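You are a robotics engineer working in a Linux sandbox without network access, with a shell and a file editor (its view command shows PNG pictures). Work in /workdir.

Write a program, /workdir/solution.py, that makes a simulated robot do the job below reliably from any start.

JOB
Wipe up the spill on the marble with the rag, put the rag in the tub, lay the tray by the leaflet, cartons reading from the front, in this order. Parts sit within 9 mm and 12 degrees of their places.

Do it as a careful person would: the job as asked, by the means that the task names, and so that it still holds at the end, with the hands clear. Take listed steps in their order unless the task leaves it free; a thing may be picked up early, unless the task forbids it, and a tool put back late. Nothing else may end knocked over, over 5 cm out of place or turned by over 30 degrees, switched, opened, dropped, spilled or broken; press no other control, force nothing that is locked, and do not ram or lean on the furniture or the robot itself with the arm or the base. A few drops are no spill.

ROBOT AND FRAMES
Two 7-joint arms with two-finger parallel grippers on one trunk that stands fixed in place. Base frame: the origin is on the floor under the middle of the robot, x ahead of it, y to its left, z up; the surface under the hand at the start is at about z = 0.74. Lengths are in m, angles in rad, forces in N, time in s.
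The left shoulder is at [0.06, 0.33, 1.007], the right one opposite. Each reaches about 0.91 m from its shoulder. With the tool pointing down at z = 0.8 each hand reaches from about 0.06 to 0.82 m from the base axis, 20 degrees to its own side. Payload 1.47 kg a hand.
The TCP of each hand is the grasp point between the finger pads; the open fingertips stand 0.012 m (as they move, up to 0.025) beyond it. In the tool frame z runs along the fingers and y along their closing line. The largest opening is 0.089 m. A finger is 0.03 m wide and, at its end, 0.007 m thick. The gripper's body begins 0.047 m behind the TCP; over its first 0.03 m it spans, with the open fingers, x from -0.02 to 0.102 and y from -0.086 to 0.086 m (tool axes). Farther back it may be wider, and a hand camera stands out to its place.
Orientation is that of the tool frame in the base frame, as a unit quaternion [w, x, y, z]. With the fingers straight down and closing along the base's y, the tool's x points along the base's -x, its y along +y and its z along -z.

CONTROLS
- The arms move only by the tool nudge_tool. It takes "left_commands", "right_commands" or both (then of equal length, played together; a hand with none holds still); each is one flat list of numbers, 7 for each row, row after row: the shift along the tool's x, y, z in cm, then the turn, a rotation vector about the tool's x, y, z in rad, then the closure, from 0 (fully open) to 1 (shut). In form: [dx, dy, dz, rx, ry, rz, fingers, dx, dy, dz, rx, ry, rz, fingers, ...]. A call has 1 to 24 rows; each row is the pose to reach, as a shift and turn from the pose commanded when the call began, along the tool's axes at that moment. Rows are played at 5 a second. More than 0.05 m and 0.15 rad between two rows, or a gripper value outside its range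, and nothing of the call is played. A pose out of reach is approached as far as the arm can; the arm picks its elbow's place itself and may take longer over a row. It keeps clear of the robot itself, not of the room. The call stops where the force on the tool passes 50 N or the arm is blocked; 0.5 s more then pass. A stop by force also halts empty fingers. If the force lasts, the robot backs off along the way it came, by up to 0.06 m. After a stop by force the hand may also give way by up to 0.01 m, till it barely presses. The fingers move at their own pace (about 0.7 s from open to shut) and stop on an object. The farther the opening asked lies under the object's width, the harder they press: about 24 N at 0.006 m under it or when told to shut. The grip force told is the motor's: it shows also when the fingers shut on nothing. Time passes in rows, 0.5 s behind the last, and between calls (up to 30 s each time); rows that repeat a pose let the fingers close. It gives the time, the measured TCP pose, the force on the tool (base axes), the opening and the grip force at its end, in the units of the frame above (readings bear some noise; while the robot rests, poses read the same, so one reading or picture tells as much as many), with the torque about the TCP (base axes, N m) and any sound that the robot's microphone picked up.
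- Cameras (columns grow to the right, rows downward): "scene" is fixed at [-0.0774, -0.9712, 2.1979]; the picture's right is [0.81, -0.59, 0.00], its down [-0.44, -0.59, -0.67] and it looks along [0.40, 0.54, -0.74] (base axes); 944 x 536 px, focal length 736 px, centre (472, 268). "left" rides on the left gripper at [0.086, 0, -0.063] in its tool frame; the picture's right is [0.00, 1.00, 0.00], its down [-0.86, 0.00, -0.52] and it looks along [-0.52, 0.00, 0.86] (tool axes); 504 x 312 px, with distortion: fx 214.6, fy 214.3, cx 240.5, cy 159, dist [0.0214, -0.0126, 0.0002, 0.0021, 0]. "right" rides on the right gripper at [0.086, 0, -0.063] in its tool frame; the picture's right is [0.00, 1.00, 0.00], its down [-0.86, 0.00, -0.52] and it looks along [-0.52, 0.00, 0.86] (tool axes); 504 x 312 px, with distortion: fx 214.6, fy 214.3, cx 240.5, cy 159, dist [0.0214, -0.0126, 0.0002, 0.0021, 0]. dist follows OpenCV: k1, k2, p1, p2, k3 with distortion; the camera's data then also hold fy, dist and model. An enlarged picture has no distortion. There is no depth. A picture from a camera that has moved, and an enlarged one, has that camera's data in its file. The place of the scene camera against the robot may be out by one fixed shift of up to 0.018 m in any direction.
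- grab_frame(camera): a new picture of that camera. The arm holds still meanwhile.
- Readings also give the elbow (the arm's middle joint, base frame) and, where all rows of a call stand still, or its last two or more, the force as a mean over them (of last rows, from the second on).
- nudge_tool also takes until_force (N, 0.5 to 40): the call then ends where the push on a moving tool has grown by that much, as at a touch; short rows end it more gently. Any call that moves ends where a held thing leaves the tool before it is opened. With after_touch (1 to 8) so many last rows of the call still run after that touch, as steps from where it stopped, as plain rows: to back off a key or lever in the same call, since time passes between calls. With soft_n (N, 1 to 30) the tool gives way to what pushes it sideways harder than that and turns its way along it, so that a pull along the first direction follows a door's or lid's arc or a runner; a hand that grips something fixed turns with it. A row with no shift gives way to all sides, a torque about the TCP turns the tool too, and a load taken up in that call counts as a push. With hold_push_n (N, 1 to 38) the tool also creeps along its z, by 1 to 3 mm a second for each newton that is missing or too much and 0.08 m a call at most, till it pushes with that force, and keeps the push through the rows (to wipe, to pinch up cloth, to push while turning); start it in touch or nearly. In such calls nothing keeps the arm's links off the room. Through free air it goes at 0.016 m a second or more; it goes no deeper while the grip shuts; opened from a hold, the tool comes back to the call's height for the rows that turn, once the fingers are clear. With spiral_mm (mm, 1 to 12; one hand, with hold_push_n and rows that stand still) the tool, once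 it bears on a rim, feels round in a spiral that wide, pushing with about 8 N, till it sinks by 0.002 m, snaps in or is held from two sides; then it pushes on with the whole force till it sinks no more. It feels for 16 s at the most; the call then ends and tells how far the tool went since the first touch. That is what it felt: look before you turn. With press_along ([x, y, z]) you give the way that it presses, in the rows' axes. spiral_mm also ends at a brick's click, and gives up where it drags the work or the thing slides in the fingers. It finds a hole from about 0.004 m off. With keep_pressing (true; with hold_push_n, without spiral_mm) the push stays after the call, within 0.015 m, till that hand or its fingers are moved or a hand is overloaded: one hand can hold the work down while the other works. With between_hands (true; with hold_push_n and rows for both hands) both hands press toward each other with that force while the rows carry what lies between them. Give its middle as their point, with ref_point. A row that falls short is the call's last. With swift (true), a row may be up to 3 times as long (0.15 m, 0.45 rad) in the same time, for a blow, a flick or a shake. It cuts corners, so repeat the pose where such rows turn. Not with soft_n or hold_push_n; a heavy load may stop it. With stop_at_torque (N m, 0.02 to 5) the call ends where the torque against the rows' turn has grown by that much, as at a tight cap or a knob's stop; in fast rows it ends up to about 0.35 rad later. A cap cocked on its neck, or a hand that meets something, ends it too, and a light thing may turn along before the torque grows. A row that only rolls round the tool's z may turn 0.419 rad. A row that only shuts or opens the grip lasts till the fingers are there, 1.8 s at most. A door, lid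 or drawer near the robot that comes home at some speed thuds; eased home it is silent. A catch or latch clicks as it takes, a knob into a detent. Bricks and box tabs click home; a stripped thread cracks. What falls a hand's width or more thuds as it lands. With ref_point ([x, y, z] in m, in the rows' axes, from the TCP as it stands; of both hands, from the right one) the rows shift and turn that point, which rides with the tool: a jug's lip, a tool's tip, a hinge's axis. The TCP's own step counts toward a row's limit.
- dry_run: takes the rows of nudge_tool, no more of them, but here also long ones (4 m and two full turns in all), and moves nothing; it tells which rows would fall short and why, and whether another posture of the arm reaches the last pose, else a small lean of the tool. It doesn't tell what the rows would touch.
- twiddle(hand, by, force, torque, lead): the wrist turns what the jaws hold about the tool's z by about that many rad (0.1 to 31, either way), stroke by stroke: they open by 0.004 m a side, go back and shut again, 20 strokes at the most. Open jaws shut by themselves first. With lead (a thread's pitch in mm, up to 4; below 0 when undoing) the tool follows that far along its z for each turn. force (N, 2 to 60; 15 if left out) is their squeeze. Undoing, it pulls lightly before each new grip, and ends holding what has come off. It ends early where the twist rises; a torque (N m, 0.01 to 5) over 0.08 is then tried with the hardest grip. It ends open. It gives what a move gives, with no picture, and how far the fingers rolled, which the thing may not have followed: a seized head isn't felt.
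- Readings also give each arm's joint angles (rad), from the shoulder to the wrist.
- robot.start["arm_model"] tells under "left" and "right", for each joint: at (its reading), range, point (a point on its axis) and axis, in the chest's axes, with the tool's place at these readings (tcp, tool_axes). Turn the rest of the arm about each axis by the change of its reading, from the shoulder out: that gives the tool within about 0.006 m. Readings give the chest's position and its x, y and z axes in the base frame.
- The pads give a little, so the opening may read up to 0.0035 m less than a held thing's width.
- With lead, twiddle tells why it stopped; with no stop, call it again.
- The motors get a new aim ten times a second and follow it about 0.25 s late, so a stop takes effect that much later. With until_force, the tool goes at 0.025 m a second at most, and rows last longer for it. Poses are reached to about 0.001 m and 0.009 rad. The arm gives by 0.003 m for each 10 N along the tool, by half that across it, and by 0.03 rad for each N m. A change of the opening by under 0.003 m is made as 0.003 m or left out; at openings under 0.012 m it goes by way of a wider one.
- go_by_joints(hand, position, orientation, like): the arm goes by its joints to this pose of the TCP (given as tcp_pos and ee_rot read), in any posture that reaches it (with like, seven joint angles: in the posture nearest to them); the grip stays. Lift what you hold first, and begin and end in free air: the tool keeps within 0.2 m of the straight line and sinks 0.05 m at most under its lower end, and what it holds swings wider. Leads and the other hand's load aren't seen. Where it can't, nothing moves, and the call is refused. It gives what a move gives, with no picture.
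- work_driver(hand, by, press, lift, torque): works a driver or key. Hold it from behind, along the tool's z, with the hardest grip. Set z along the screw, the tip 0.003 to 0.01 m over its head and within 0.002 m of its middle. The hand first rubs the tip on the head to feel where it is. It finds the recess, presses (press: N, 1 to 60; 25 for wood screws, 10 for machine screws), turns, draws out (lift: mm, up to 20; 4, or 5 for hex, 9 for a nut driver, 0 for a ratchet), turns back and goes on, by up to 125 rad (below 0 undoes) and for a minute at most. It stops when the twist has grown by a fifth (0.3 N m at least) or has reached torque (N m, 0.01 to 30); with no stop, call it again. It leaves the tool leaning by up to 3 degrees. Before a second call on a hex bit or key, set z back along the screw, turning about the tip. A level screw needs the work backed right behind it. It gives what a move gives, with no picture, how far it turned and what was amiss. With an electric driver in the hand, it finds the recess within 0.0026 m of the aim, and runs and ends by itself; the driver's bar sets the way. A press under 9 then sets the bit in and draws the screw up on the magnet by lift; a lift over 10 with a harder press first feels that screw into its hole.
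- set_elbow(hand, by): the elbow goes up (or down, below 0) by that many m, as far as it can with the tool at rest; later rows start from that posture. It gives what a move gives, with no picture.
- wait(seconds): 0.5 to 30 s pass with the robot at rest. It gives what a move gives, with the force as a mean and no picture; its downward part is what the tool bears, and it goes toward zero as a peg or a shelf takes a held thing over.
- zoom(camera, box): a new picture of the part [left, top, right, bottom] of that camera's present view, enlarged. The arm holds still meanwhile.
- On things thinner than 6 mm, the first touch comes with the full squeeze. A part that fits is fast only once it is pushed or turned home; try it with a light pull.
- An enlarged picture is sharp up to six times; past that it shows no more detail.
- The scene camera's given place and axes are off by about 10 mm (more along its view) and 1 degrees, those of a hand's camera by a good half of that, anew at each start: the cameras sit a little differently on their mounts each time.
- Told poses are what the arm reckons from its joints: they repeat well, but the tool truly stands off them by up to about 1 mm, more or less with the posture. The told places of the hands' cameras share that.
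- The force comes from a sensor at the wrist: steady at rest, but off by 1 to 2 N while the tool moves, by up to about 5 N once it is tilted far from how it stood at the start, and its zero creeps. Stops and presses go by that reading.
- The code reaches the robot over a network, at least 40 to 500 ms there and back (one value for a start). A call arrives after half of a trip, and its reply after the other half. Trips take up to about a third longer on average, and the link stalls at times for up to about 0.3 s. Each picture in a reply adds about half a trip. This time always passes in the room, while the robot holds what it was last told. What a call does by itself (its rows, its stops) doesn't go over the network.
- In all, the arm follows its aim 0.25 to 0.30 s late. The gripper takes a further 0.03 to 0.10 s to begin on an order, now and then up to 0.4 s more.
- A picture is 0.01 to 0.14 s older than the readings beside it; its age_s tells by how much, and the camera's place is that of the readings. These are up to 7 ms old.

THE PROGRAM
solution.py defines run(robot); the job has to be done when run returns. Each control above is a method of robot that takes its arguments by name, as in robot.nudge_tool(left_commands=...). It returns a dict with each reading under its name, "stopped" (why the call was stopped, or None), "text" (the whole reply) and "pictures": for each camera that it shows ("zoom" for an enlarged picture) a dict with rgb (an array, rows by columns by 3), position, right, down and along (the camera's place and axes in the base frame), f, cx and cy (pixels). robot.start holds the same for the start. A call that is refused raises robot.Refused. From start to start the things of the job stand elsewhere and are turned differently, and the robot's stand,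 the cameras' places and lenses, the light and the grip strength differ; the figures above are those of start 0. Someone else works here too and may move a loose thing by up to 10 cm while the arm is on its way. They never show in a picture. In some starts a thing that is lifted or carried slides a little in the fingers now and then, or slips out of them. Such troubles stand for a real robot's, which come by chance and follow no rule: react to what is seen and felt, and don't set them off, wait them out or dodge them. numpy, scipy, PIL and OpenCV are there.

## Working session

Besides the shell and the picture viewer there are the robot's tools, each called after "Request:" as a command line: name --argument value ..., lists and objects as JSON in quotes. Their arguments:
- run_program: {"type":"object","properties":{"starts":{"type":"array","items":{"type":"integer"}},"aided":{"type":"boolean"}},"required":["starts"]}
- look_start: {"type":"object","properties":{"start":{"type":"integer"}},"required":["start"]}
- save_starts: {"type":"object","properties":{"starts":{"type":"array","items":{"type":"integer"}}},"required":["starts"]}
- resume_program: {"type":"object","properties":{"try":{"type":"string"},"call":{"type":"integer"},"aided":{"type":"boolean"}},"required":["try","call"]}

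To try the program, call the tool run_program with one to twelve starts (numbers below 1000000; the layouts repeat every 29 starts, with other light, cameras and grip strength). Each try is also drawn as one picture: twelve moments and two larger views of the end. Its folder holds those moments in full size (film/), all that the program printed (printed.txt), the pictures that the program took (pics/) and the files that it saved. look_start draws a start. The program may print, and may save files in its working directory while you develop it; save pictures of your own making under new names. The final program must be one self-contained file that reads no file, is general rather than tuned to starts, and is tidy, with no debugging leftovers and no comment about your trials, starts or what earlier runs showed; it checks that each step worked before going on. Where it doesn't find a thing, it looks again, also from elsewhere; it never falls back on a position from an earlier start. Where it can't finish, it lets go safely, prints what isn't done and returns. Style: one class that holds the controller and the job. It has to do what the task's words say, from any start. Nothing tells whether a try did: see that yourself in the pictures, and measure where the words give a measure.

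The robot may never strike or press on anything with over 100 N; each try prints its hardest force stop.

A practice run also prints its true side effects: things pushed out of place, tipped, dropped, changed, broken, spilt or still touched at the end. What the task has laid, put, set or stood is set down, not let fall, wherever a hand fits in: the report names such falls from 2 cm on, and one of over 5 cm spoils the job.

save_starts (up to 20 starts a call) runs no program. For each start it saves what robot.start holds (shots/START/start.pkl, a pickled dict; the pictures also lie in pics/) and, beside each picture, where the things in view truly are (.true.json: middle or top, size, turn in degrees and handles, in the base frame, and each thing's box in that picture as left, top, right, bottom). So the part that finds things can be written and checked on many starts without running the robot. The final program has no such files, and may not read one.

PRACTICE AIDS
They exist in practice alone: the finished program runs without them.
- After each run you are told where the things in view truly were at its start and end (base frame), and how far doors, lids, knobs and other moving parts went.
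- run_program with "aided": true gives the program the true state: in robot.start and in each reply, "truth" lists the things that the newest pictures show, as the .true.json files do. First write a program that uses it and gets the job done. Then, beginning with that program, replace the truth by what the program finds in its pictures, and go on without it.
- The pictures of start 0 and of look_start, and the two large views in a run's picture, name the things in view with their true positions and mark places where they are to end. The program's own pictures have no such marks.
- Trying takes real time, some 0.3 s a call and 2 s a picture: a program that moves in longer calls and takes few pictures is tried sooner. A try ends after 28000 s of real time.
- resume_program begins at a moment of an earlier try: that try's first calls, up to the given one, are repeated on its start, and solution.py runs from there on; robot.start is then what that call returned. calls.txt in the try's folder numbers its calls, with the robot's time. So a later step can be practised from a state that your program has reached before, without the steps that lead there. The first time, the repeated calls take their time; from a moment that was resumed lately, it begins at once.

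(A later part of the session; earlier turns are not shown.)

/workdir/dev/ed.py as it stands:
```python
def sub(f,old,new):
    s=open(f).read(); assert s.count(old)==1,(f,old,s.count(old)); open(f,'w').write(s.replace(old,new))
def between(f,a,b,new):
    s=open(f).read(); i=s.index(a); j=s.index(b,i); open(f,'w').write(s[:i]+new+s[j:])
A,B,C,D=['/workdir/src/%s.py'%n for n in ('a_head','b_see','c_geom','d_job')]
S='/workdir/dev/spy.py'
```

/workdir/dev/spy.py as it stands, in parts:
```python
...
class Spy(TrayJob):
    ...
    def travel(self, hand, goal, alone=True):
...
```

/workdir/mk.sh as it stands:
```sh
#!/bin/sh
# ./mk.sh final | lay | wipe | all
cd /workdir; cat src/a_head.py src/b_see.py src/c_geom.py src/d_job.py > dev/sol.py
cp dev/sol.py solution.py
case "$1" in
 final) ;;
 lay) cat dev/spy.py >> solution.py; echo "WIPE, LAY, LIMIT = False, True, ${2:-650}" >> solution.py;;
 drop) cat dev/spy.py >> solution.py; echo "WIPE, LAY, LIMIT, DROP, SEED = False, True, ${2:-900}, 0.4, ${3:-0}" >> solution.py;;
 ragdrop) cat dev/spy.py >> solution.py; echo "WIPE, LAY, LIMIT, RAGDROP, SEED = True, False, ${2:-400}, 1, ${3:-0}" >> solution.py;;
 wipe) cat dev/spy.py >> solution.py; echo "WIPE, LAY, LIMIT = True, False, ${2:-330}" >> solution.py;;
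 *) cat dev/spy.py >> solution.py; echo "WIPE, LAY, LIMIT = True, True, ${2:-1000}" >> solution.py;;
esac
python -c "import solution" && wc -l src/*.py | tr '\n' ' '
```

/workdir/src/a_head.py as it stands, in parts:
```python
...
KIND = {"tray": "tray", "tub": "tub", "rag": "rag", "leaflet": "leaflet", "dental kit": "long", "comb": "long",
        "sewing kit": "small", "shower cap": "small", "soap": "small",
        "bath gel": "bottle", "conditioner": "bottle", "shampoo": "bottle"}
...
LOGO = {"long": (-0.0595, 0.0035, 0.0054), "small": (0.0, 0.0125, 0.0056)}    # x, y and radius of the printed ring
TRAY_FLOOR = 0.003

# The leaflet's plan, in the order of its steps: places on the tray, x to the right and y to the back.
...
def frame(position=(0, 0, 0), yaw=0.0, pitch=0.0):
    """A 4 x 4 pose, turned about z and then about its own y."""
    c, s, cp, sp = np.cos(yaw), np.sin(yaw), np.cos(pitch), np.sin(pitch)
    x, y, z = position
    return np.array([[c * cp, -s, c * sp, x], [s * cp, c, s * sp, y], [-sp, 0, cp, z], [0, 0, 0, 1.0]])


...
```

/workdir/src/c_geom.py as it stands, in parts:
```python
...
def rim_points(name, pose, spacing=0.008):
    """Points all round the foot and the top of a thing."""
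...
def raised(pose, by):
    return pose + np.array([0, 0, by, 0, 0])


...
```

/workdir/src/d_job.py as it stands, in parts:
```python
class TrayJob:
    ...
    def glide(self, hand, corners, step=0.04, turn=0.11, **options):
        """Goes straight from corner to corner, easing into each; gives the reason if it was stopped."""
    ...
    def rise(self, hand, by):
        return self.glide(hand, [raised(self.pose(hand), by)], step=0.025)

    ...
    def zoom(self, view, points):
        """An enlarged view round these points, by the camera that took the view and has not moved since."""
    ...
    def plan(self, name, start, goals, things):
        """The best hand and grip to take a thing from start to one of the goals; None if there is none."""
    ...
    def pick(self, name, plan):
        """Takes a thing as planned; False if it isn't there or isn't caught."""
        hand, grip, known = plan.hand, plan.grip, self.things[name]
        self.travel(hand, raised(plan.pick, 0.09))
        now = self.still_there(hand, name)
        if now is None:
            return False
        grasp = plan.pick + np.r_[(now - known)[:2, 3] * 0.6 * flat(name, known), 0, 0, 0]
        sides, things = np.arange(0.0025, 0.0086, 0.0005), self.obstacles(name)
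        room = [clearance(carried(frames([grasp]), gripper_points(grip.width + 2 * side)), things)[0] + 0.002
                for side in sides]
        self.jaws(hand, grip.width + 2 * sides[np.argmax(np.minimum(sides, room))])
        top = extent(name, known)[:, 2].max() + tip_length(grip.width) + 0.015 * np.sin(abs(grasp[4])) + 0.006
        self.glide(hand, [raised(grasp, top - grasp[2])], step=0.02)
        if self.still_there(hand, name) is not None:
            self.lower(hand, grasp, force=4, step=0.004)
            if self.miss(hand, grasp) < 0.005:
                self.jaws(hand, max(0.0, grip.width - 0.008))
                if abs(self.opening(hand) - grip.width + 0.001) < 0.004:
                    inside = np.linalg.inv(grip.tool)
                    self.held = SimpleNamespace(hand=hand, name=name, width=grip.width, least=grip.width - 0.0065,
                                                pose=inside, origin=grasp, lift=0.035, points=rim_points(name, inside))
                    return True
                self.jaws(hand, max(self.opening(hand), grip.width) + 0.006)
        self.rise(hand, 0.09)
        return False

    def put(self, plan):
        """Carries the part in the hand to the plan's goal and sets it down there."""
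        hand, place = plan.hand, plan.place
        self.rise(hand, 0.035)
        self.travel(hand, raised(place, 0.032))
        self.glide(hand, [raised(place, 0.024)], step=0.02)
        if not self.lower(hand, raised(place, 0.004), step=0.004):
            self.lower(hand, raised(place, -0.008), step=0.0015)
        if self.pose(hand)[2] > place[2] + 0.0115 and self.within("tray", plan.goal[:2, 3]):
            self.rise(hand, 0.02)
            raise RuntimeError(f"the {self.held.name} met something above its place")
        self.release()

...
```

Request:
run_program --starts '[117,126,127,128,129,130,131,132,133,134,135,137]'

```text
start 117: the program ran to its end; ended at 460 s after 321 calls; force stops 0; side effects: none; picture: runs/024_start117/film.png
truly, at the start (base frame, m): rag middle [0.558, -0.202, 0.751], its own corners [[0.521, -0.138, 0.743], [0.513, -0.154, 0.745], [0.494, -0.155, 0.743], [0.511, -0.142, 0.758]], 30% lying open; tub top [0.728, -0.25, 0.744], turned -90.0 degrees; guest tray middle [0.618, 0.202, 0.748], turned -87.0 degrees; dental kit carton middle [0.44, 0.47, 0.749], turned -119.0 degrees; comb carton middle [0.572, 0.535, 0.749], turned -62.0 degrees; soap carton middle [0.755, 0.558, 0.749], turned 164.0 degrees; shower cap carton middle [0.674, 0.414, 0.749], turned -93.0 degrees; sewing kit carton middle [0.758, 0.433, 0.749], turned -111.0 degrees; shampoo bottle middle [0.77, 0.229, 0.769], turned 53.0 degrees; conditioner bottle middle [0.756, 0.037, 0.769], turned 91.0 degrees; bath gel bottle middle [0.723, -0.004, 0.769], turned 18.0 degrees; tub middle [0.728, -0.25, 0.76], turned -90.0 degrees
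truly, at the end (base frame, m): guest tray middle [0.618, 0.202, 0.748], turned -87.0 degrees; dental kit carton middle [0.61, 0.179, 0.752], turned -87.0 degrees; comb carton middle [0.564, 0.176, 0.752], turned -87.0 degrees; soap carton middle [0.659, 0.249, 0.752], turned -87.0 degrees; shower cap carton middle [0.663, 0.182, 0.752], turned -87.0 degrees; sewing kit carton middle [0.666, 0.112, 0.752], turned -87.0 degrees; shampoo bottle middle [0.66, 0.31, 0.772], turned 65.0 degrees; conditioner bottle middle [0.612, 0.308, 0.772], turned 103.0 degrees; bath gel bottle middle [0.564, 0.305, 0.772], turned 52.0 degrees
done: finding the things
done: wiping up the spill
done: putting the rag in the tub
the dental kit is in its place
the comb slipped out of the hand
the comb is in its place
the sewing kit is in its place
the shower cap slipped out of the hand
the shower cap is in its place
the soap is in its place
the bath gel is in its place
the conditioner is in its place
the shampoo is in its place
done: laying the tray

start 126: the program ran to its end; ended at 412 s after 288 calls; force stops 0; side effects: none; picture: runs/024_start126/film.png
truly, at the start (base frame, m): rag middle [0.558, -0.302, 0.751], its own corners [[0.521, -0.237, 0.743], [0.513, -0.254, 0.745], [0.494, -0.254, 0.743], [0.511, -0.241, 0.758]], 30% lying open; tub top [0.728, -0.35, 0.744], turned -90.0 degrees; guest tray middle [0.636, 0.084, 0.748], turned -94.0 degrees; dental kit carton middle [0.508, 0.436, 0.749], turned -87.0 degrees; comb carton middle [0.582, 0.44, 0.749], turned -103.0 degrees; soap carton middle [0.782, 0.463, 0.749], turned -37.0 degrees; shower cap carton middle [0.674, 0.328, 0.749], turned -71.0 degrees; sewing kit carton middle [0.755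, 0.379, 0.749], turned -101.0 degrees; shampoo bottle middle [0.781, 0.086, 0.769], turned 101.0 degrees; conditioner bottle middle [0.753, 0.266, 0.769], turned -77.0 degrees; bath gel bottle middle [0.729, -0.167, 0.769], turned -38.0 degrees
truly, at the end (base frame, m): rag middle [0.733, -0.356, 0.763], its own corners [[0.708, -0.33, 0.747], [0.7, -0.314, 0.747], [0.671, -0.311, 0.747], [0.688, -0.302, 0.752]], 24% lying open; tub top [0.728, -0.35, 0.744], turned -90.0 degrees; guest tray middle [0.636, 0.084, 0.748], turned -94.0 degrees; dental kit carton middle [0.625, 0.065, 0.752], turned -94.0 degrees; comb carton middle [0.579, 0.066, 0.752], turned -94.0 degrees; soap carton middle [0.681, 0.126, 0.752], turned -94.0 degrees; shower cap carton middle [0.678, 0.059, 0.752], turned -93.0 degrees; sewing kit carton middle [0.673, -0.008, 0.752], turned -94.0 degrees; shampoo bottle middle [0.69, 0.186, 0.772], turned 107.0 degrees; conditioner bottle middle [0.643, 0.191, 0.772], turned -71.0 degrees; bath gel bottle middle [0.595, 0.193, 0.772], turned 7.0 degrees
done: finding the things
done: wiping up the spill
done: putting the rag in the tub
the dental kit is in its place
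the comb is in its place
the sewing kit is in its place
the shower cap is in its place
the soap is in its place
the bath gel is in its place
the conditioner is in its place
the shampoo is in its place
done: laying the tray

start 127: the program ran to its end; ended at 586 s after 365 calls; force stops 0; side effects: none; picture: runs/024_start127/film.png
truly, at the start (base frame, m): rag middle [0.558, -0.352, 0.751], its own corners [[0.521, -0.287, 0.743], [0.513, -0.304, 0.745], [0.494, -0.304, 0.743], [0.511, -0.291, 0.758]], 30% lying open; tub top [0.728, -0.4, 0.744], turned -90.0 degrees; guest tray middle [0.61, 0.058, 0.748], turned 52.0 degrees; dental kit carton middle [0.472, 0.361, 0.749], turned -81.0 degrees; comb carton middle [0.59, 0.392, 0.749], turned -81.0 degrees; soap carton middle [0.67, 0.441, 0.749], turned -86.0 degrees; shower cap carton middle [0.668, 0.273, 0.749], turned -95.0 degrees; sewing kit carton middle [0.733, 0.352, 0.749], turned -79.0 degrees; shampoo bottle middle [0.631, -0.158, 0.769], turned -161.0 degrees; conditioner bottle middle [0.674, -0.218, 0.769], turned 102.0 degrees; bath gel bottle middle [0.821, 0.042, 0.769], turned 71.0 degrees
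truly, at the end (base frame, m): rag middle [0.732, -0.401, 0.765], its own corners [[0.706, -0.382, 0.747], [0.698, -0.363, 0.747], [0.67, -0.36, 0.747], [0.687, -0.35, 0.751]], 23% lying open; tub top [0.728, -0.4, 0.744], turned -90.0 degrees; guest tray middle [0.61, 0.053, 0.748], turned 85.0 degrees; dental kit carton middle [0.599, 0.032, 0.752], turned -95.0 degrees; comb carton middle [0.553, 0.034, 0.752], turned -94.0 degrees; soap carton middle [0.657, 0.093, 0.752], turned -94.0 degrees; shower cap carton middle [0.651, 0.024, 0.752], turned -94.0 degrees; sewing kit carton middle [0.647, -0.04, 0.752], turned -94.0 degrees; shampoo bottle middle [0.666, 0.154, 0.772], turned -155.0 degrees; conditioner bottle middle [0.619, 0.158, 0.772], turned 88.0 degrees; bath gel bottle middle [0.57, 0.162, 0.772], turned 16.0 degrees
done: finding the things
done: wiping up the spill
done: putting the rag in the tub
the dental kit slipped out of the hand
the dental kit slipped out of the hand
the dental kit is in its place
the comb is in its place
the sewing kit is in its place
the shower cap is in its place
the soap is in its place
the bath gel is in its place
the conditioner is in its place
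the shampoo is in its place
done: laying the tray

start 128: the program ran to its end; ended at 628 s after 364 calls; force stops 0; side effects: none; picture: runs/024_start128/film.png
truly, at the start (base frame, m): rag middle [0.558, -0.252, 0.751], its own corners [[0.521, -0.187, 0.743], [0.513, -0.204, 0.745], [0.494, -0.204, 0.743], [0.511, -0.191, 0.758]], 30% lying open; tub top [0.728, -0.3, 0.744], turned -90.0 degrees; guest tray middle [0.636, 0.206, 0.748], turned 171.0 degrees; dental kit carton middle [0.478, 0.437, 0.749], turned -66.0 degrees; comb carton middle [0.572, 0.442, 0.749], turned -91.0 degrees; soap carton middle [0.737, 0.56, 0.749], turned 28.0 degrees; shower cap carton middle [0.644, 0.378, 0.749], turned -91.0 degrees; sewing kit carton middle [0.777, 0.418, 0.749], turned -87.0 degrees; shampoo bottle middle [0.824, -0.13, 0.769], turned -137.0 degrees; conditioner bottle middle [0.511, -0.074, 0.769], turned -86.0 degrees; bath gel bottle middle [0.655, -0.037, 0.769], turned 26.0 degrees; tub middle [0.728, -0.3, 0.76], turned -90.0 degrees
truly, at the end (base frame, m): rag middle [0.731, -0.305, 0.764], its own corners [[0.704, -0.284, 0.747], [0.692, -0.272, 0.747], [0.667, -0.267, 0.747], [0.683, -0.257, 0.75]], 24% lying open; tub top [0.728, -0.3, 0.744], turned -90.0 degrees; guest tray middle [0.66, 0.163, 0.748], turned 94.0 degrees; dental kit carton middle [0.653, 0.14, 0.752], turned -86.0 degrees; comb carton middle [0.607, 0.138, 0.752], turned -86.0 degrees; soap carton middle [0.7, 0.212, 0.752], turned -86.0 degrees; shower cap carton middle [0.706, 0.144, 0.752], turned -85.0 degrees; sewing kit carton middle [0.711, 0.075, 0.752], turned -85.0 degrees; shampoo bottle middle [0.701, 0.272, 0.772], turned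 -123.0 degrees; conditioner bottle middle [0.651, 0.268, 0.772], turned -92.0 degrees; bath gel bottle middle [0.604, 0.264, 0.772], turned 40.0 degrees
done: finding the things
done: wiping up the spill
done: putting the rag in the tub
the dental kit is in its place
the comb is in its place
the sewing kit is in its place
the shower cap is in its place
the soap is in its place
the bath gel is in its place
the conditioner is in its place
the shampoo is in its place
done: laying the tray

start 129: the program ran to its end; ended at 457 s after 305 calls; force stops 0; side effects: none; picture: runs/024_start129/film.png
truly, at the start (base frame, m): rag middle [0.558, -0.302, 0.751], its own corners [[0.521, -0.237, 0.743], [0.513, -0.254, 0.745], [0.494, -0.254, 0.743], [0.511, -0.241, 0.758]], 30% lying open; tub top [0.728, -0.35, 0.744], turned -90.0 degrees; guest tray middle [0.652, 0.119, 0.748], turned -99.0 degrees; dental kit carton middle [0.512, 0.446, 0.749], turned -82.0 degrees; comb carton middle [0.614, 0.4, 0.749], turned -89.0 degrees; soap carton middle [0.77, 0.401, 0.749], turned -86.0 degrees; shower cap carton middle [0.708, 0.321, 0.749], turned -97.0 degrees; sewing kit carton middle [0.68, 0.447, 0.749], turned -84.0 degrees; shampoo bottle middle [0.684, -0.166, 0.769], turned -42.0 degrees; conditioner bottle middle [0.595, -0.111, 0.769], turned 103.0 degrees; bath gel bottle middle [0.695, -0.093, 0.769], turned -159.0 degrees; tub middle [0.728, -0.35, 0.76], turned -90.0 degrees; leaflet middle [0.936, 0.131, 0.873], turned -100.0 degrees
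truly, at the end (base frame, m): rag middle [0.731, -0.35, 0.764], its own corners [[0.707, -0.328, 0.747], [0.696, -0.308, 0.746], [0.671, -0.302, 0.747], [0.689, -0.294, 0.751]], 24% lying open; tub top [0.728, -0.35, 0.744], turned -90.0 degrees; guest tray middle [0.652, 0.119, 0.748], turned -99.0 degrees; dental kit carton middle [0.641, 0.099, 0.752], turned -98.0 degrees; comb carton middle [0.595, 0.105, 0.752], turned -98.0 degrees; soap carton middle [0.702, 0.158, 0.752], turned -98.0 degrees; shower cap carton middle [0.693, 0.091, 0.752], turned -98.0 degrees; sewing kit carton middle [0.682, 0.024, 0.752], turned -98.0 degrees; shampoo bottle middle [0.716, 0.217, 0.772], turned 0.0 degrees; conditioner bottle middle [0.666, 0.224, 0.772], turned 105.0 degrees; bath gel bottle middle [0.619, 0.23, 0.772], turned -77.0 degrees
done: finding the things
done: wiping up the spill
done: putting the rag in the tub
the dental kit is in its place
the comb is in its place
the sewing kit is in its place
the shower cap is in its place
the soap is in its place
the bath gel is in its place
the conditioner is in its place
the shampoo is in its place
done: laying the tray

start 130: the program ran to its end; ended at 622 s after 371 calls; force stops 0; side effects: none; picture: runs/024_start130/film.png
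truly, at the start (base frame, m): rag middle [0.608, -0.302, 0.751], its own corners [[0.571, -0.237, 0.743], [0.563, -0.254, 0.745], [0.544, -0.254, 0.743], [0.561, -0.241, 0.758]], 30% lying open; tub top [0.778, -0.35, 0.744], turned -90.0 degrees; guest tray middle [0.663, 0.105, 0.748], turned 27.0 degrees; dental kit carton middle [0.567, 0.435, 0.749], turned -103.0 degrees; comb carton middle [0.642, 0.375, 0.749], turned -95.0 degrees; soap carton middle [0.824, 0.358, 0.749], turned -96.0 degrees; shower cap carton middle [0.719, 0.344, 0.749], turned -98.0 degrees; sewing kit carton middle [0.724, 0.437, 0.749], turned -76.0 degrees; shampoo bottle middle [0.677, -0.21, 0.769], turned 18.0 degrees; conditioner bottle middle [0.593, -0.109, 0.769], turned -25.0 degrees; bath gel bottle middle [0.715, -0.101, 0.769], turned 28.0 degrees
truly, at the end (base frame, m): rag middle [0.783, -0.355, 0.763], its own corners [[0.762, -0.332, 0.747], [0.751, -0.316, 0.747], [0.722, -0.31, 0.747], [0.738, -0.302, 0.75]], 24% lying open; tub top [0.778, -0.35, 0.744], turned -90.0 degrees; guest tray middle [0.649, 0.093, 0.748], turned 81.0 degrees; dental kit carton middle [0.637, 0.071, 0.752], turned -99.0 degrees; comb carton middle [0.592, 0.079, 0.752], turned -98.0 degrees; soap carton middle [0.699, 0.13, 0.752], turned -98.0 degrees; shower cap carton middle [0.69, 0.063, 0.752], turned -99.0 degrees; sewing kit carton middle [0.678, -0.003, 0.752], turned -98.0 degrees; shampoo bottle middle [0.713, 0.19, 0.772], turned 19.0 degrees; conditioner bottle middle [0.665, 0.196, 0.772], turned -5.0 degrees; bath gel bottle middle [0.616, 0.204, 0.772], turned 29.0 degrees
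done: finding the things
done: wiping up the spill
done: putting the rag in the tub
the dental kit is in its place
the comb is in its place
the sewing kit is in its place
the shower cap is in its place
the soap is in its place
the bath gel is in its place
the conditioner is in its place
the shampoo is in its place
done: laying the tray

start 131: the program ran to its end; ended at 658 s after 369 calls; force stops 0; side effects: none; picture: runs/024_start131/film.png
truly, at the start (base frame, m): rag middle [0.558, -0.302, 0.751], its own corners [[0.521, -0.237, 0.743], [0.513, -0.254, 0.745], [0.494, -0.254, 0.743], [0.511, -0.241, 0.758]], 30% lying open; tub top [0.728, -0.35, 0.744], turned -90.0 degrees; guest tray middle [0.593, 0.138, 0.748], turned 158.0 degrees; dental kit carton middle [0.473, 0.418, 0.749], turned -118.0 degrees; comb carton middle [0.566, 0.426, 0.749], turned -94.0 degrees; soap carton middle [0.767, 0.427, 0.749], turned -109.0 degrees; shower cap carton middle [0.675, 0.358, 0.749], turned -92.0 degrees; sewing kit carton middle [0.76, 0.332, 0.749], turned -126.0 degrees; shampoo bottle middle [0.605, -0.112, 0.769], turned -38.0 degrees; conditioner bottle middle [0.734, -0.059, 0.769], turned -63.0 degrees; bath gel bottle middle [0.71, -0.142, 0.769], turned -133.0 degrees; tub middle [0.728, -0.35, 0.76], turned -90.0 degrees
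truly, at the end (base frame, m): rag middle [0.73, -0.35, 0.764], its own corners [[0.709, -0.329, 0.747], [0.7, -0.309, 0.746], [0.67, -0.303, 0.747], [0.687, -0.294, 0.75]], 23% lying open; tub top [0.728, -0.35, 0.744], turned -90.0 degrees; guest tray middle [0.595, 0.139, 0.748], turned 90.0 degrees; dental kit carton middle [0.588, 0.117, 0.752], turned -90.0 degrees; comb carton middle [0.541, 0.117, 0.752], turned -89.0 degrees; soap carton middle [0.639, 0.184, 0.752], turned -90.0 degrees; shower cap carton middle [0.64, 0.117, 0.752], turned -90.0 degrees; sewing kit carton middle [0.639, 0.047, 0.752], turned -89.0 degrees; shampoo bottle middle [0.646, 0.245, 0.772], turned -48.0 degrees; conditioner bottle middle [0.597, 0.244, 0.772], turned 27.0 degrees; bath gel bottle middle [0.545, 0.244, 0.772], turned -137.0 degrees
done: finding the things
done: wiping up the spill
done: putting the rag in the tub
the dental kit is in its place
the comb is in its place
the sewing kit is in its place
the shower cap is in its place
the soap slipped out of the hand
the soap is in its place
the bath gel slipped out of the hand
the bath gel is in its place
the conditioner is in its place
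the shampoo is in its place
done: laying the tray

start 132: the program ran to its end; ended at 483 s after 300 calls; force stops 0; side effects: none; picture: runs/024_start132/film.png
truly, at the start (base frame, m): rag middle [0.558, -0.352, 0.751], its own corners [[0.521, -0.288, 0.743], [0.513, -0.304, 0.745], [0.494, -0.305, 0.743], [0.511, -0.292, 0.758]], 30% lying open; tub top [0.728, -0.4, 0.744], turned -90.0 degrees; guest tray middle [0.599, 0.049, 0.748], turned -106.0 degrees; dental kit carton middle [0.476, 0.365, 0.749], turned -82.0 degrees; comb carton middle [0.571, 0.384, 0.749], turned -110.0 degrees; soap carton middle [0.76, 0.331, 0.749], turned 179.0 degrees; shower cap carton middle [0.674, 0.263, 0.749], turned -88.0 degrees; sewing kit carton middle [0.669, 0.359, 0.749], turned -84.0 degrees; shampoo bottle middle [0.495, -0.177, 0.769], turned -155.0 degrees; conditioner bottle middle [0.756, -0.021, 0.769], turned 16.0 degrees; bath gel bottle middle [0.744, -0.27, 0.769], turned -112.0 degrees; tub middle [0.728, -0.4, 0.76], turned -90.0 degrees
truly, at the end (base frame, m): rag middle [0.732, -0.403, 0.764], its own corners [[0.711, -0.378, 0.747], [0.694, -0.363, 0.747], [0.67, -0.359, 0.747], [0.687, -0.349, 0.75]], 23% lying open; tub top [0.728, -0.4, 0.744], turned -90.0 degrees; guest tray middle [0.599, 0.049, 0.748], turned -106.0 degrees; dental kit carton middle [0.586, 0.031, 0.752], turned -106.0 degrees; comb carton middle [0.541, 0.042, 0.752], turned -106.0 degrees; soap carton middle [0.654, 0.079, 0.752], turned -105.0 degrees; shower cap carton middle [0.636, 0.015, 0.752], turned -106.0 degrees; sewing kit carton middle [0.616, -0.05, 0.752], turned -105.0 degrees; shampoo bottle middle [0.675, 0.138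, 0.772], turned -162.0 degrees; conditioner bottle middle [0.629, 0.15, 0.772], turned 90.0 degrees; bath gel bottle middle [0.581, 0.161, 0.772], turned -58.0 degrees
done: finding the things
done: wiping up the spill
done: putting the rag in the tub
the dental kit is in its place
the comb is in its place
the sewing kit is in its place
the shower cap is in its place
the soap is in its place
the bath gel is in its place
the conditioner is in its place
the shampoo is in its place
done: laying the tray

start 133: the program ran to its end; ended at 460 s after 296 calls; force stops 0; side effects: none; picture: runs/024_start133/film.png
truly, at the start (base frame, m): rag middle [0.558, -0.302, 0.751], its own corners [[0.521, -0.237, 0.743], [0.513, -0.254, 0.745], [0.494, -0.254, 0.743], [0.511, -0.241, 0.758]], 30% lying open; tub top [0.728, -0.35, 0.744], turned -90.0 degrees; guest tray middle [0.622, 0.094, 0.748], turned -77.0 degrees; dental kit carton middle [0.428, 0.314, 0.749], turned -118.0 degrees; comb carton middle [0.576, 0.432, 0.749], turned -72.0 degrees; soap carton middle [0.714, 0.508, 0.749], turned -102.0 degrees; shower cap carton middle [0.754, 0.336, 0.749], turned -85.0 degrees; sewing kit carton middle [0.753, 0.418, 0.749], turned -116.0 degrees; shampoo bottle middle [0.587, -0.118, 0.769], turned 30.0 degrees; conditioner bottle middle [0.71, -0.221, 0.769], turned 134.0 degrees; bath gel bottle middle [0.795, -0.057, 0.769], turned 94.0 degrees; tub middle [0.728, -0.35, 0.76], turned -90.0 degrees
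truly, at the end (base frame, m): rag middle [0.731, -0.356, 0.764], its own corners [[0.706, -0.334, 0.747], [0.695, -0.318, 0.747], [0.669, -0.314, 0.747], [0.686, -0.304, 0.751]], 24% lying open; guest tray middle [0.622, 0.094, 0.748], turned -77.0 degrees; dental kit carton middle [0.619, 0.073, 0.752], turned -76.0 degrees; comb carton middle [0.575, 0.06, 0.752], turned -76.0 degrees; soap carton middle [0.656, 0.147, 0.752], turned -76.0 degrees; shower cap carton middle [0.672, 0.079, 0.752], turned -76.0 degrees; sewing kit carton middle [0.686, 0.017, 0.752], turned -76.0 degrees; shampoo bottle middle [0.645, 0.211, 0.772], turned 50.0 degrees; conditioner bottle middle [0.598, 0.2, 0.772], turned 178.0 degrees; bath gel bottle middle [0.553, 0.186, 0.772], turned 157.0 degrees
done: finding the things
done: wiping up the spill
done: putting the rag in the tub
the dental kit is in its place
the comb is in its place
the sewing kit is in its place
the shower cap is in its place
the soap is in its place
the bath gel is in its place
the conditioner is in its place
the shampoo is in its place
done: laying the tray

start 134: the program ran to its end; ended at 561 s after 342 calls; force stops 0; side effects: none; picture: runs/024_start134/film.png
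truly, at the start (base frame, m): rag middle [0.558, -0.302, 0.751], its own corners [[0.521, -0.237, 0.743], [0.513, -0.254, 0.745], [0.494, -0.254, 0.743], [0.511, -0.241, 0.758]], 30% lying open; tub top [0.728, -0.35, 0.744], turned -90.0 degrees; guest tray middle [0.635, 0.106, 0.748], turned 62.0 degrees; dental kit carton middle [0.414, 0.332, 0.749], turned -115.0 degrees; comb carton middle [0.557, 0.388, 0.749], turned -72.0 degrees; soap carton middle [0.694, 0.503, 0.749], turned -64.0 degrees; shower cap carton middle [0.712, 0.326, 0.749], turned -75.0 degrees; sewing kit carton middle [0.774, 0.414, 0.749], turned -84.0 degrees; shampoo bottle middle [0.66, -0.2, 0.769], turned 130.0 degrees; conditioner bottle middle [0.756, -0.172, 0.769], turned 113.0 degrees; bath gel bottle middle [0.706, -0.116, 0.769], turned -149.0 degrees; tub middle [0.728, -0.35, 0.76], turned -90.0 degrees
truly, at the end (base frame, m): rag middle [0.73, -0.354, 0.764], its own corners [[0.7, -0.333, 0.747], [0.691, -0.32, 0.747], [0.667, -0.311, 0.751], [0.684, -0.302, 0.752]], 23% lying open; tub top [0.728, -0.35, 0.744], turned -90.0 degrees; guest tray middle [0.637, 0.099, 0.748], turned 86.0 degrees; dental kit carton middle [0.628, 0.078, 0.752], turned -94.0 degrees; comb carton middle [0.582, 0.08, 0.752], turned -94.0 degrees; soap carton middle [0.684, 0.141, 0.752], turned -94.0 degrees; shower cap carton middle [0.679, 0.072, 0.752], turned -94.0 degrees; sewing kit carton middle [0.675, 0.006, 0.752], turned -93.0 degrees; shampoo bottle middle [0.695, 0.201, 0.772], turned 137.0 degrees; conditioner bottle middle [0.646, 0.204, 0.772], turned -163.0 degrees; bath gel bottle middle [0.597, 0.207, 0.772], turned -163.0 degrees
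done: finding the things
done: wiping up the spill
done: putting the rag in the tub
the dental kit is in its place
the comb is in its place
the sewing kit is in its place
the shower cap is in its place
the soap slipped out of the hand
the soap is in its place
the bath gel is in its place
the conditioner is in its place
the shampoo is in its place
done: laying the tray

start 135: the program ran to its end; ended at 523 s after 338 calls; force stops 0; side effects: none; picture: runs/024_start135/film.png
truly, at the start (base frame, m): rag middle [0.608, -0.252, 0.751], its own corners [[0.571, -0.187, 0.743], [0.563, -0.204, 0.745], [0.544, -0.204, 0.743], [0.561, -0.191, 0.758]], 30% lying open; tub top [0.778, -0.3, 0.744], turned -90.0 degrees; guest tray middle [0.659, 0.159, 0.748], turned -97.0 degrees; dental kit carton middle [0.574, 0.468, 0.749], turned -76.0 degrees; comb carton middle [0.661, 0.432, 0.749], turned -88.0 degrees; soap carton middle [0.738, 0.553, 0.749], turned -127.0 degrees; shower cap carton middle [0.746, 0.374, 0.749], turned -95.0 degrees; sewing kit carton middle [0.839, 0.451, 0.749], turned -96.0 degrees; shampoo bottle middle [0.653, -0.125, 0.769], turned 72.0 degrees; conditioner bottle middle [0.615, -0.07, 0.769], turned -15.0 degrees; bath gel bottle middle [0.743, -0.079, 0.769], turned -107.0 degrees
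truly, at the end (base frame, m): rag middle [0.783, -0.305, 0.763], its own corners [[0.762, -0.286, 0.747], [0.75, -0.268, 0.746], [0.72, -0.261, 0.747], [0.736, -0.254, 0.749]], 24% lying open; tub top [0.778, -0.3, 0.744], turned -90.0 degrees; guest tray middle [0.659, 0.159, 0.748], turned -97.0 degrees; dental kit carton middle [0.647, 0.138, 0.752], turned -97.0 degrees; comb carton middle [0.602, 0.143, 0.752], turned -97.0 degrees; soap carton middle [0.71, 0.198, 0.752], turned -97.0 degrees; shower cap carton middle [0.701, 0.131, 0.752], turned -97.0 degrees; sewing kit carton middle [0.693, 0.065, 0.752], turned -97.0 degrees; shampoo bottle middle [0.722, 0.258, 0.772], turned 114.0 degrees; conditioner bottle middle [0.672, 0.264, 0.772], turned -12.0 degrees; bath gel bottle middle [0.624, 0.268, 0.772], turned -124.0 degrees
done: finding the things
done: wiping up the spill
done: putting the rag in the tub
the dental kit is in its place
the comb is in its place
the sewing kit is in its place
the shower cap is in its place
the soap is in its place
the bath gel is in its place
the conditioner is in its place
the shampoo is in its place
done: laying the tray

start 137: the program ran to its end; ended at 622 s after 401 calls; force stops 0; side effects: none; picture: runs/024_start137/film.png
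truly, at the start (base frame, m): rag middle [0.558, -0.302, 0.751], its own corners [[0.521, -0.237, 0.743], [0.513, -0.254, 0.745], [0.494, -0.254, 0.743], [0.511, -0.241, 0.758]], 30% lying open; tub top [0.728, -0.35, 0.744], turned -90.0 degrees; guest tray middle [0.64, 0.095, 0.748], turned -82.0 degrees; dental kit carton middle [0.443, 0.409, 0.749], turned -55.0 degrees; comb carton middle [0.595, 0.372, 0.749], turned -79.0 degrees; soap carton middle [0.785, 0.362, 0.749], turned -54.0 degrees; shower cap carton middle [0.684, 0.311, 0.749], turned -80.0 degrees; sewing kit carton middle [0.69, 0.412, 0.749], turned -71.0 degrees; shampoo bottle middle [0.697, -0.155, 0.769], turned 107.0 degrees; conditioner bottle middle [0.632, -0.105, 0.769], turned -35.0 degrees; bath gel bottle middle [0.783, 0.195, 0.769], turned 50.0 degrees
truly, at the end (base frame, m): rag middle [0.732, -0.352, 0.764], its own corners [[0.709, -0.327, 0.747], [0.699, -0.309, 0.747], [0.671, -0.305, 0.747], [0.687, -0.296, 0.751]], 23% lying open; tub top [0.728, -0.35, 0.744], turned -90.0 degrees; guest tray middle [0.617, -0.041, 0.748], turned -103.0 degrees; dental kit carton middle [0.576, -0.053, 0.752], turned -103.0 degrees; comb carton middle [0.548, -0.046, 0.752], turned -103.0 degrees; soap carton middle [0.48, 0.159, 0.749], turned -90.0 degrees; shower cap carton middle [0.42, -0.08, 0.749], turned -91.0 degrees; sewing kit carton middle [0.441, 0.04, 0.749], turned -179.0 degrees; shampoo bottle middle [0.668, -0.137, 0.755], turned -10.0 degrees; conditioner bottle middle [0.64, 0.062, 0.772], turned -57.0 degrees; bath gel bottle middle [0.593, 0.073, 0.772], turned -32.0 degrees
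done: finding the things
done: wiping up the spill
done: putting the rag in the tub
the dental kit is in its place
the comb is in its place
the sewing kit is in its place
the shower cap is in its place
the soap is in its place
the bath gel is in its place
the conditioner is in its place
the shampoo met something above its place
stopped, because the dental kit could not be moved out of the way; not done: laying the tray
```

```bash
cd /workdir && cp solution.py dev/fallback_024.py; cat > dev/pics.py <<'E'
import sys,glob,cv2,numpy as np
run,a,b=sys.argv[1],int(sys.argv[2]),int(sys.argv[3]); zoom=len(sys.argv)>4
F=sorted(glob.glob(f'/workdir/runs/{run}/pics/*.png'),key=lambda f:int(f.split('/')[-1].split('_')[0]))
F=[f for f in F if a<=int(f.split('/')[-1].split('_')[0])<=b and (zoom or 'zoom' not in f)]
ims=[]
for f in F:
    im=cv2.resize(cv2.imread(f),(400,248),interpolation=cv2.INTER_AREA); im=(255*(im/255.)**0.8).astype(np.uint8); s=f.split('/')[-1][:-4]
    cv2.putText(im,s,(4,16),0,0.55,(0,0,0),3); cv2.putText(im,s,(4,16),0,0.55,(0,255,255),1); ims.append(im)
while len(ims)%4: ims.append(ims[0]*0)
cv2.imwrite('/workdir/tmp/a.png',np.vstack([np.hstack(ims[i:i+4]) for i in range(0,len(ims),4)])); print(len(F))
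E
ls runs/024_start137/pics/*.png | sed 's/.*\///;s/.png//' | tail -90 | tr '\n' ' '; tail -5 runs/024_start137/calls.txt; head -c 700 runs/024_start137/pics/$(ls runs/024_start137/pics | tail -2 | head -1)
```

```text
174_zoom 176_left 179_left 193_left 194_zoom 196_left 197_zoom 199_left 202_left 217_left 218_zoom 220_left 221_zoom 223_left 227_left 241_left 242_zoom 244_left 245_zoom 247_left 250_left 263_left 264_zoom 267_left 268_zoom 270_left 273_left 286_left 287_zoom 289_left 290_zoom 292_left 296_left 309_left 310_zoom 312_left 313_zoom 315_left 318_left 337_left 338_zoom 339_zoom 340_zoom 341_zoom 342_zoom 343_zoom 344_zoom 345_zoom 346_zoom 347_zoom 348_zoom 349_zoom 350_zoom 351_zoom 352_zoom 353_zoom 354_zoom 355_zoom 357_left 358_zoom 360_left 361_zoom 363_left 364_zoom 369_right 372_right 385_right 386_zoom 390_right 391_zoom 393_right 394_zoom 395_zoom 397_right 400_right 414_right 415_zoom 417_right 418_zoom 420_right 421_zoom 423_right 427_right 438_left 439_zoom 441_left 442_zoom 443_zoom 446_left 447_zoom 397 606.5 s zoom
398 608.2 s nudge_tool
399 608.3 s grab_frame
400 609.2 s zoom
401 622.4 s nudge_tool
{"position": [0.5916, -0.0658, 1.022], "right": [-0.6009, -0.7993, 0.0013], "down": [-0.7911, 0.5951, 0.1413], "along": [-0.1137, 0.0839, -0.99], "f": 493.6, "cx": 256.1, "cy": 188.3, "age_s": 0.034}
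```

View /workdir/runs/024_start137/film.png

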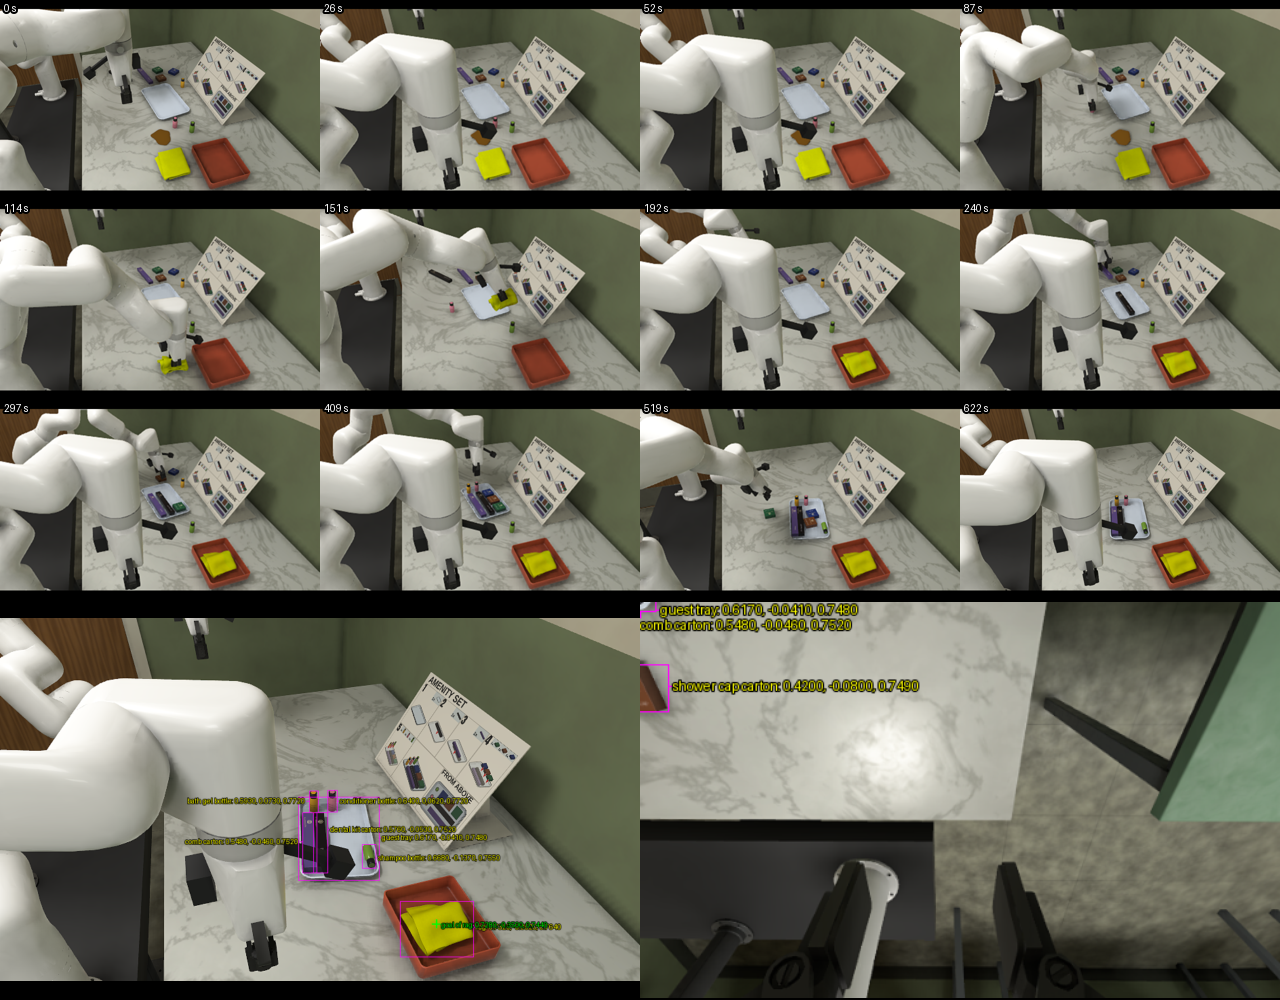

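```bash
cd /workdir && python dev/pics.py 024_start137 305 364; sed -n '268,305p' runs/024_start137/calls.txt | tr '\n' ';'
```

```text
8
268 412.7 s nudge_tool;269 412.8 s grab_frame;270 413.7 s zoom;271 416.3 s nudge_tool;272 416.4 s grab_frame;273 417.7 s zoom;274 419.6 s nudge_tool;275 419.7 s grab_frame;276 421.1 s nudge_tool;277 422.5 s nudge_tool;278 422.6 s grab_frame;279 426.4 s nudge_tool;280 427.7 s nudge_tool;281 429.1 s nudge_tool;282 435.1 s nudge_tool;283 439.6 s nudge_tool;284 440.8 s nudge_tool;285 441.9 s nudge_tool;286 443.2 s nudge_tool;287 448.3 s nudge_tool;288 450.3 s nudge_tool;289 452.1 s nudge_tool;290 453.6 s nudge_tool;291 455.5 s nudge_tool;292 458.8 s nudge_tool;293 460.1 s nudge_tool;294 461.5 s nudge_tool;295 461.6 s grab_frame;296 462.0 s zoom;297 463.2 s zoom;298 464.0 s zoom;299 464.7 s zoom;300 465.1 s zoom;301 465.5 s zoom;302 465.9 s zoom;303 466.2 s zoom;304 467.0 s zoom;305 467.3 s zoom;
```

View /workdir/tmp/a.png

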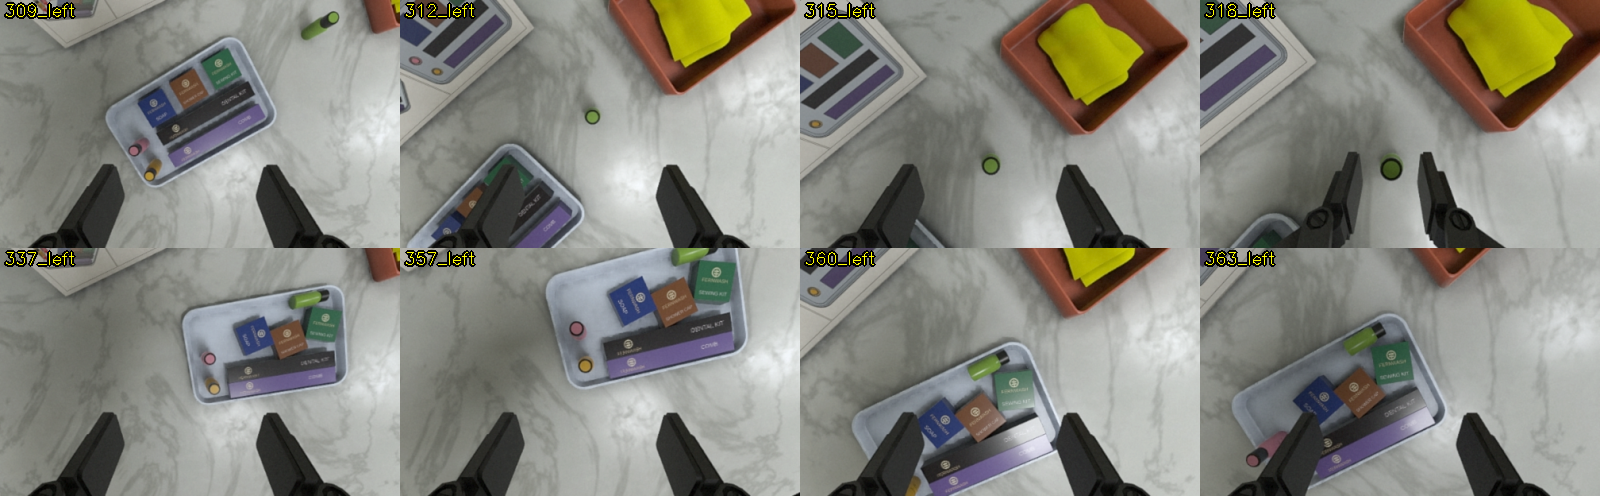

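```bash
cd /workdir && cat > solution.py <<'E'
import numpy as np
def run(robot):
    s = robot.start
    print(s['text'][:900])
    for cam in ('left', 'scene'):
        r = robot.grab_frame(camera=cam)
        for t in r.get('truth') or []:
            if 'bottle' in t['name'] or 'tray' in t['name'] or 'soap' in t['name']: print(cam, t['name'], t.get('centre'), t.get('yaw'), t.get('tilt'))
    robot.zoom(camera='scene', box=[330, 150, 570, 290])
E
```

```text
(no output)
```

Request:
resume_program --try "024_start137" --call 285 --aided true

```text
start 137: the program ran to its end; ended at 442 s after 3 calls; force stops 0; side effects: am shampoo is still touched; picture: runs/025_start137/film.png
truly, at the start (base frame, m): rag middle [0.558, -0.302, 0.751], its own corners [[0.521, -0.237, 0.743], [0.513, -0.254, 0.745], [0.494, -0.254, 0.743], [0.511, -0.241, 0.758]], 30% lying open; tub top [0.728, -0.35, 0.744], turned -90.0 degrees; guest tray middle [0.64, 0.095, 0.748], turned -82.0 degrees; dental kit carton middle [0.443, 0.409, 0.749], turned -55.0 degrees; comb carton middle [0.595, 0.372, 0.749], turned -79.0 degrees; soap carton middle [0.785, 0.362, 0.749], turned -54.0 degrees; shower cap carton middle [0.684, 0.311, 0.749], turned -80.0 degrees; sewing kit carton middle [0.69, 0.412, 0.749], turned -71.0 degrees; shampoo bottle middle [0.697, -0.155, 0.769], turned 107.0 degrees; conditioner bottle middle [0.632, -0.105, 0.769], turned -35.0 degrees; bath gel bottle middle [0.783, 0.195, 0.769], turned 50.0 degrees
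truly, at the end (base frame, m): rag middle [0.732, -0.352, 0.764], its own corners [[0.709, -0.327, 0.747], [0.699, -0.309, 0.747], [0.671, -0.305, 0.747], [0.687, -0.296, 0.751]], 23% lying open; tub top [0.728, -0.35, 0.744], turned -90.0 degrees; guest tray middle [0.64, 0.095, 0.748], turned -82.0 degrees; dental kit carton middle [0.635, 0.069, 0.752], turned -83.0 degrees; comb carton middle [0.589, 0.065, 0.752], turned -82.0 degrees; soap carton middle [0.677, 0.145, 0.752], turned -82.0 degrees; shower cap carton middle [0.686, 0.078, 0.752], turned -82.0 degrees; sewing kit carton middle [0.696, 0.012, 0.752], turned -82.0 degrees; shampoo bottle middle [0.675, 0.207, 0.774], turned 54.0 degrees; conditioner bottle middle [0.626, 0.199, 0.772], turned -37.0 degrees; bath gel bottle middle [0.578, 0.193, 0.772], turned -12.0 degrees; leaflet middle [0.941, 0.05, 0.873], turned -89.0 degrees
time_s: 441.9
left_tcp_pos: [0.6739, 0.217, 0.8178]
left_ee_rot: [0.21, 0.717, -0.62, 0.24]
left_wrist_force: [-0.4, -0.5, -0.4]
left_torque: [0.01, -0.08, 0.01]
left_opening: 0.0187
left_finger_force: 14.8
left_joint angles: [-0.274, 0.689, 0.34, 1.665, 0.604, 0.826, -1.859]
left_elbow: [0.2809, 0.3739, 1.2021]
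right_tcp_pos: [0.3805, -0.48, 1.0603]
right_ee_rot: [-0.004, 1.0, -0.001, 0.0]
right_wrist_force: [0.4, 0.3, 0.6]
right_torque: [-0.06, 0.05, 0.01]
right_opening: 0.0883
right_finger_force: 0.0
right_joint angles: [-0.283, -0.428, -0.129, 2.183, -0.047, 1.386, -0.389]
right_elbow: [-0.0131, -0.316, 1.2948]
left joints allow a turn about the tool's z of: [2.094, -5.061]
chest position: [-0.0, 0.0001, 1.007]
chest axes: [[1.0, 0.0, 0.0], [0.0, 1.0, 0.0], [0.0, 0.0, 1.0]]
stopped in row 2 (left hand): the force on the tool changed by as much as was asked; the commanded pose now lie
left guest tray [0.64, 0.095, 0.748] -82.0 0
left soap carton [0.677, 0.145, 0.752] -82.0 0
left shampoo bottle [0.675, 0.207, 0.774] 54.0 1
left conditioner bottle [0.626, 0.199, 0.772] -37.0 0
left bath gel bottle [0.578, 0.193, 0.772] -12.0 0
scene guest tray [0.64, 0.095, 0.748] -82.0 0
scene soap carton [0.677, 0.145, 0.752] -82.0 0
scene shampoo bottle [0.675, 0.207, 0.774] 54.0 1
scene conditioner bottle [0.626, 0.199, 0.772] -37.0 0
scene bath gel bottle [0.578, 0.193, 0.772] -12.0 0
```

```bash
cd /workdir && cat > tmp/e1.py <<'E'
from ed import *
sub(A,'''TRAY_FLOOR = 0.003
''','''SLIDE = {"long": 0.0115, "small": 0.0115, "bottle": 0.034, "tray": 0.0}      # how far it can slide down in the fingers
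TRAY_FLOOR = 0.003
''')
sub(D,'''                    inside = np.linalg.inv(grip.tool)
                    self.held = SimpleNamespace(hand=hand, name=name, width=grip.width, least=grip.width - 0.0065,
                                                pose=inside, origin=grasp, lift=0.035, points=rim_points(name, inside))
''','''                    inside, slide = np.linalg.inv(grip.tool), SLIDE[KIND[name]]
                    points = np.r_[rim_points(name, inside), rim_points(name, inside @ frame((0, 0, 0.01 - slide)))]
                    self.held = SimpleNamespace(hand=hand, name=name, width=grip.width, least=grip.width - 0.0065,
                                                pose=inside, origin=grasp, lift=max(0.034, slide + 0.004), points=points)
''')
sub(D,'''        hand, place = plan.hand, plan.place
        self.rise(hand, 0.035)
        self.travel(hand, raised(place, 0.032))
        self.glide(hand, [raised(place, 0.024)], step=0.02)
''','''        hand, place, slide = plan.hand, plan.place, SLIDE[KIND[self.held.name]]
        self.rise(hand, self.held.lift)
        self.travel(hand, raised(place, self.held.lift))
        self.glide(hand, [raised(place, max(0.024, slide + 0.004))], step=0.02)
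''')
sub(D,'''place[2] + 0.0115 and self.within''','''place[2] + slide and self.within''')
E
PYTHONPATH=dev python tmp/e1.py; ./mk.sh final; grep -n "0.032" dev/spy.py | cut -c1-100; grep -h "touch" runs/020*/spy.txt | awk '{print $5}' | sort -n | awk '{a[int($1)]++} END{for(k in a) print k, a[k]}' | sort -n | tr '\n' ';'
```

```text
  244 src/a_head.py   334 src/b_see.py   250 src/c_geom.py   831 src/d_job.py  1659 total 70:            route = find_route(hand, self.pose(hand), raised(plan.place, 0.032), self.hand_points
0 3;1 1;2 5;5 1;6 1;7 29;8 72;9 7;10 2;12 2;15 4;16 6;17 3;18 2;19 3;20 16;21 3;22 1;23 3;24 1;25 1;41 1;
```

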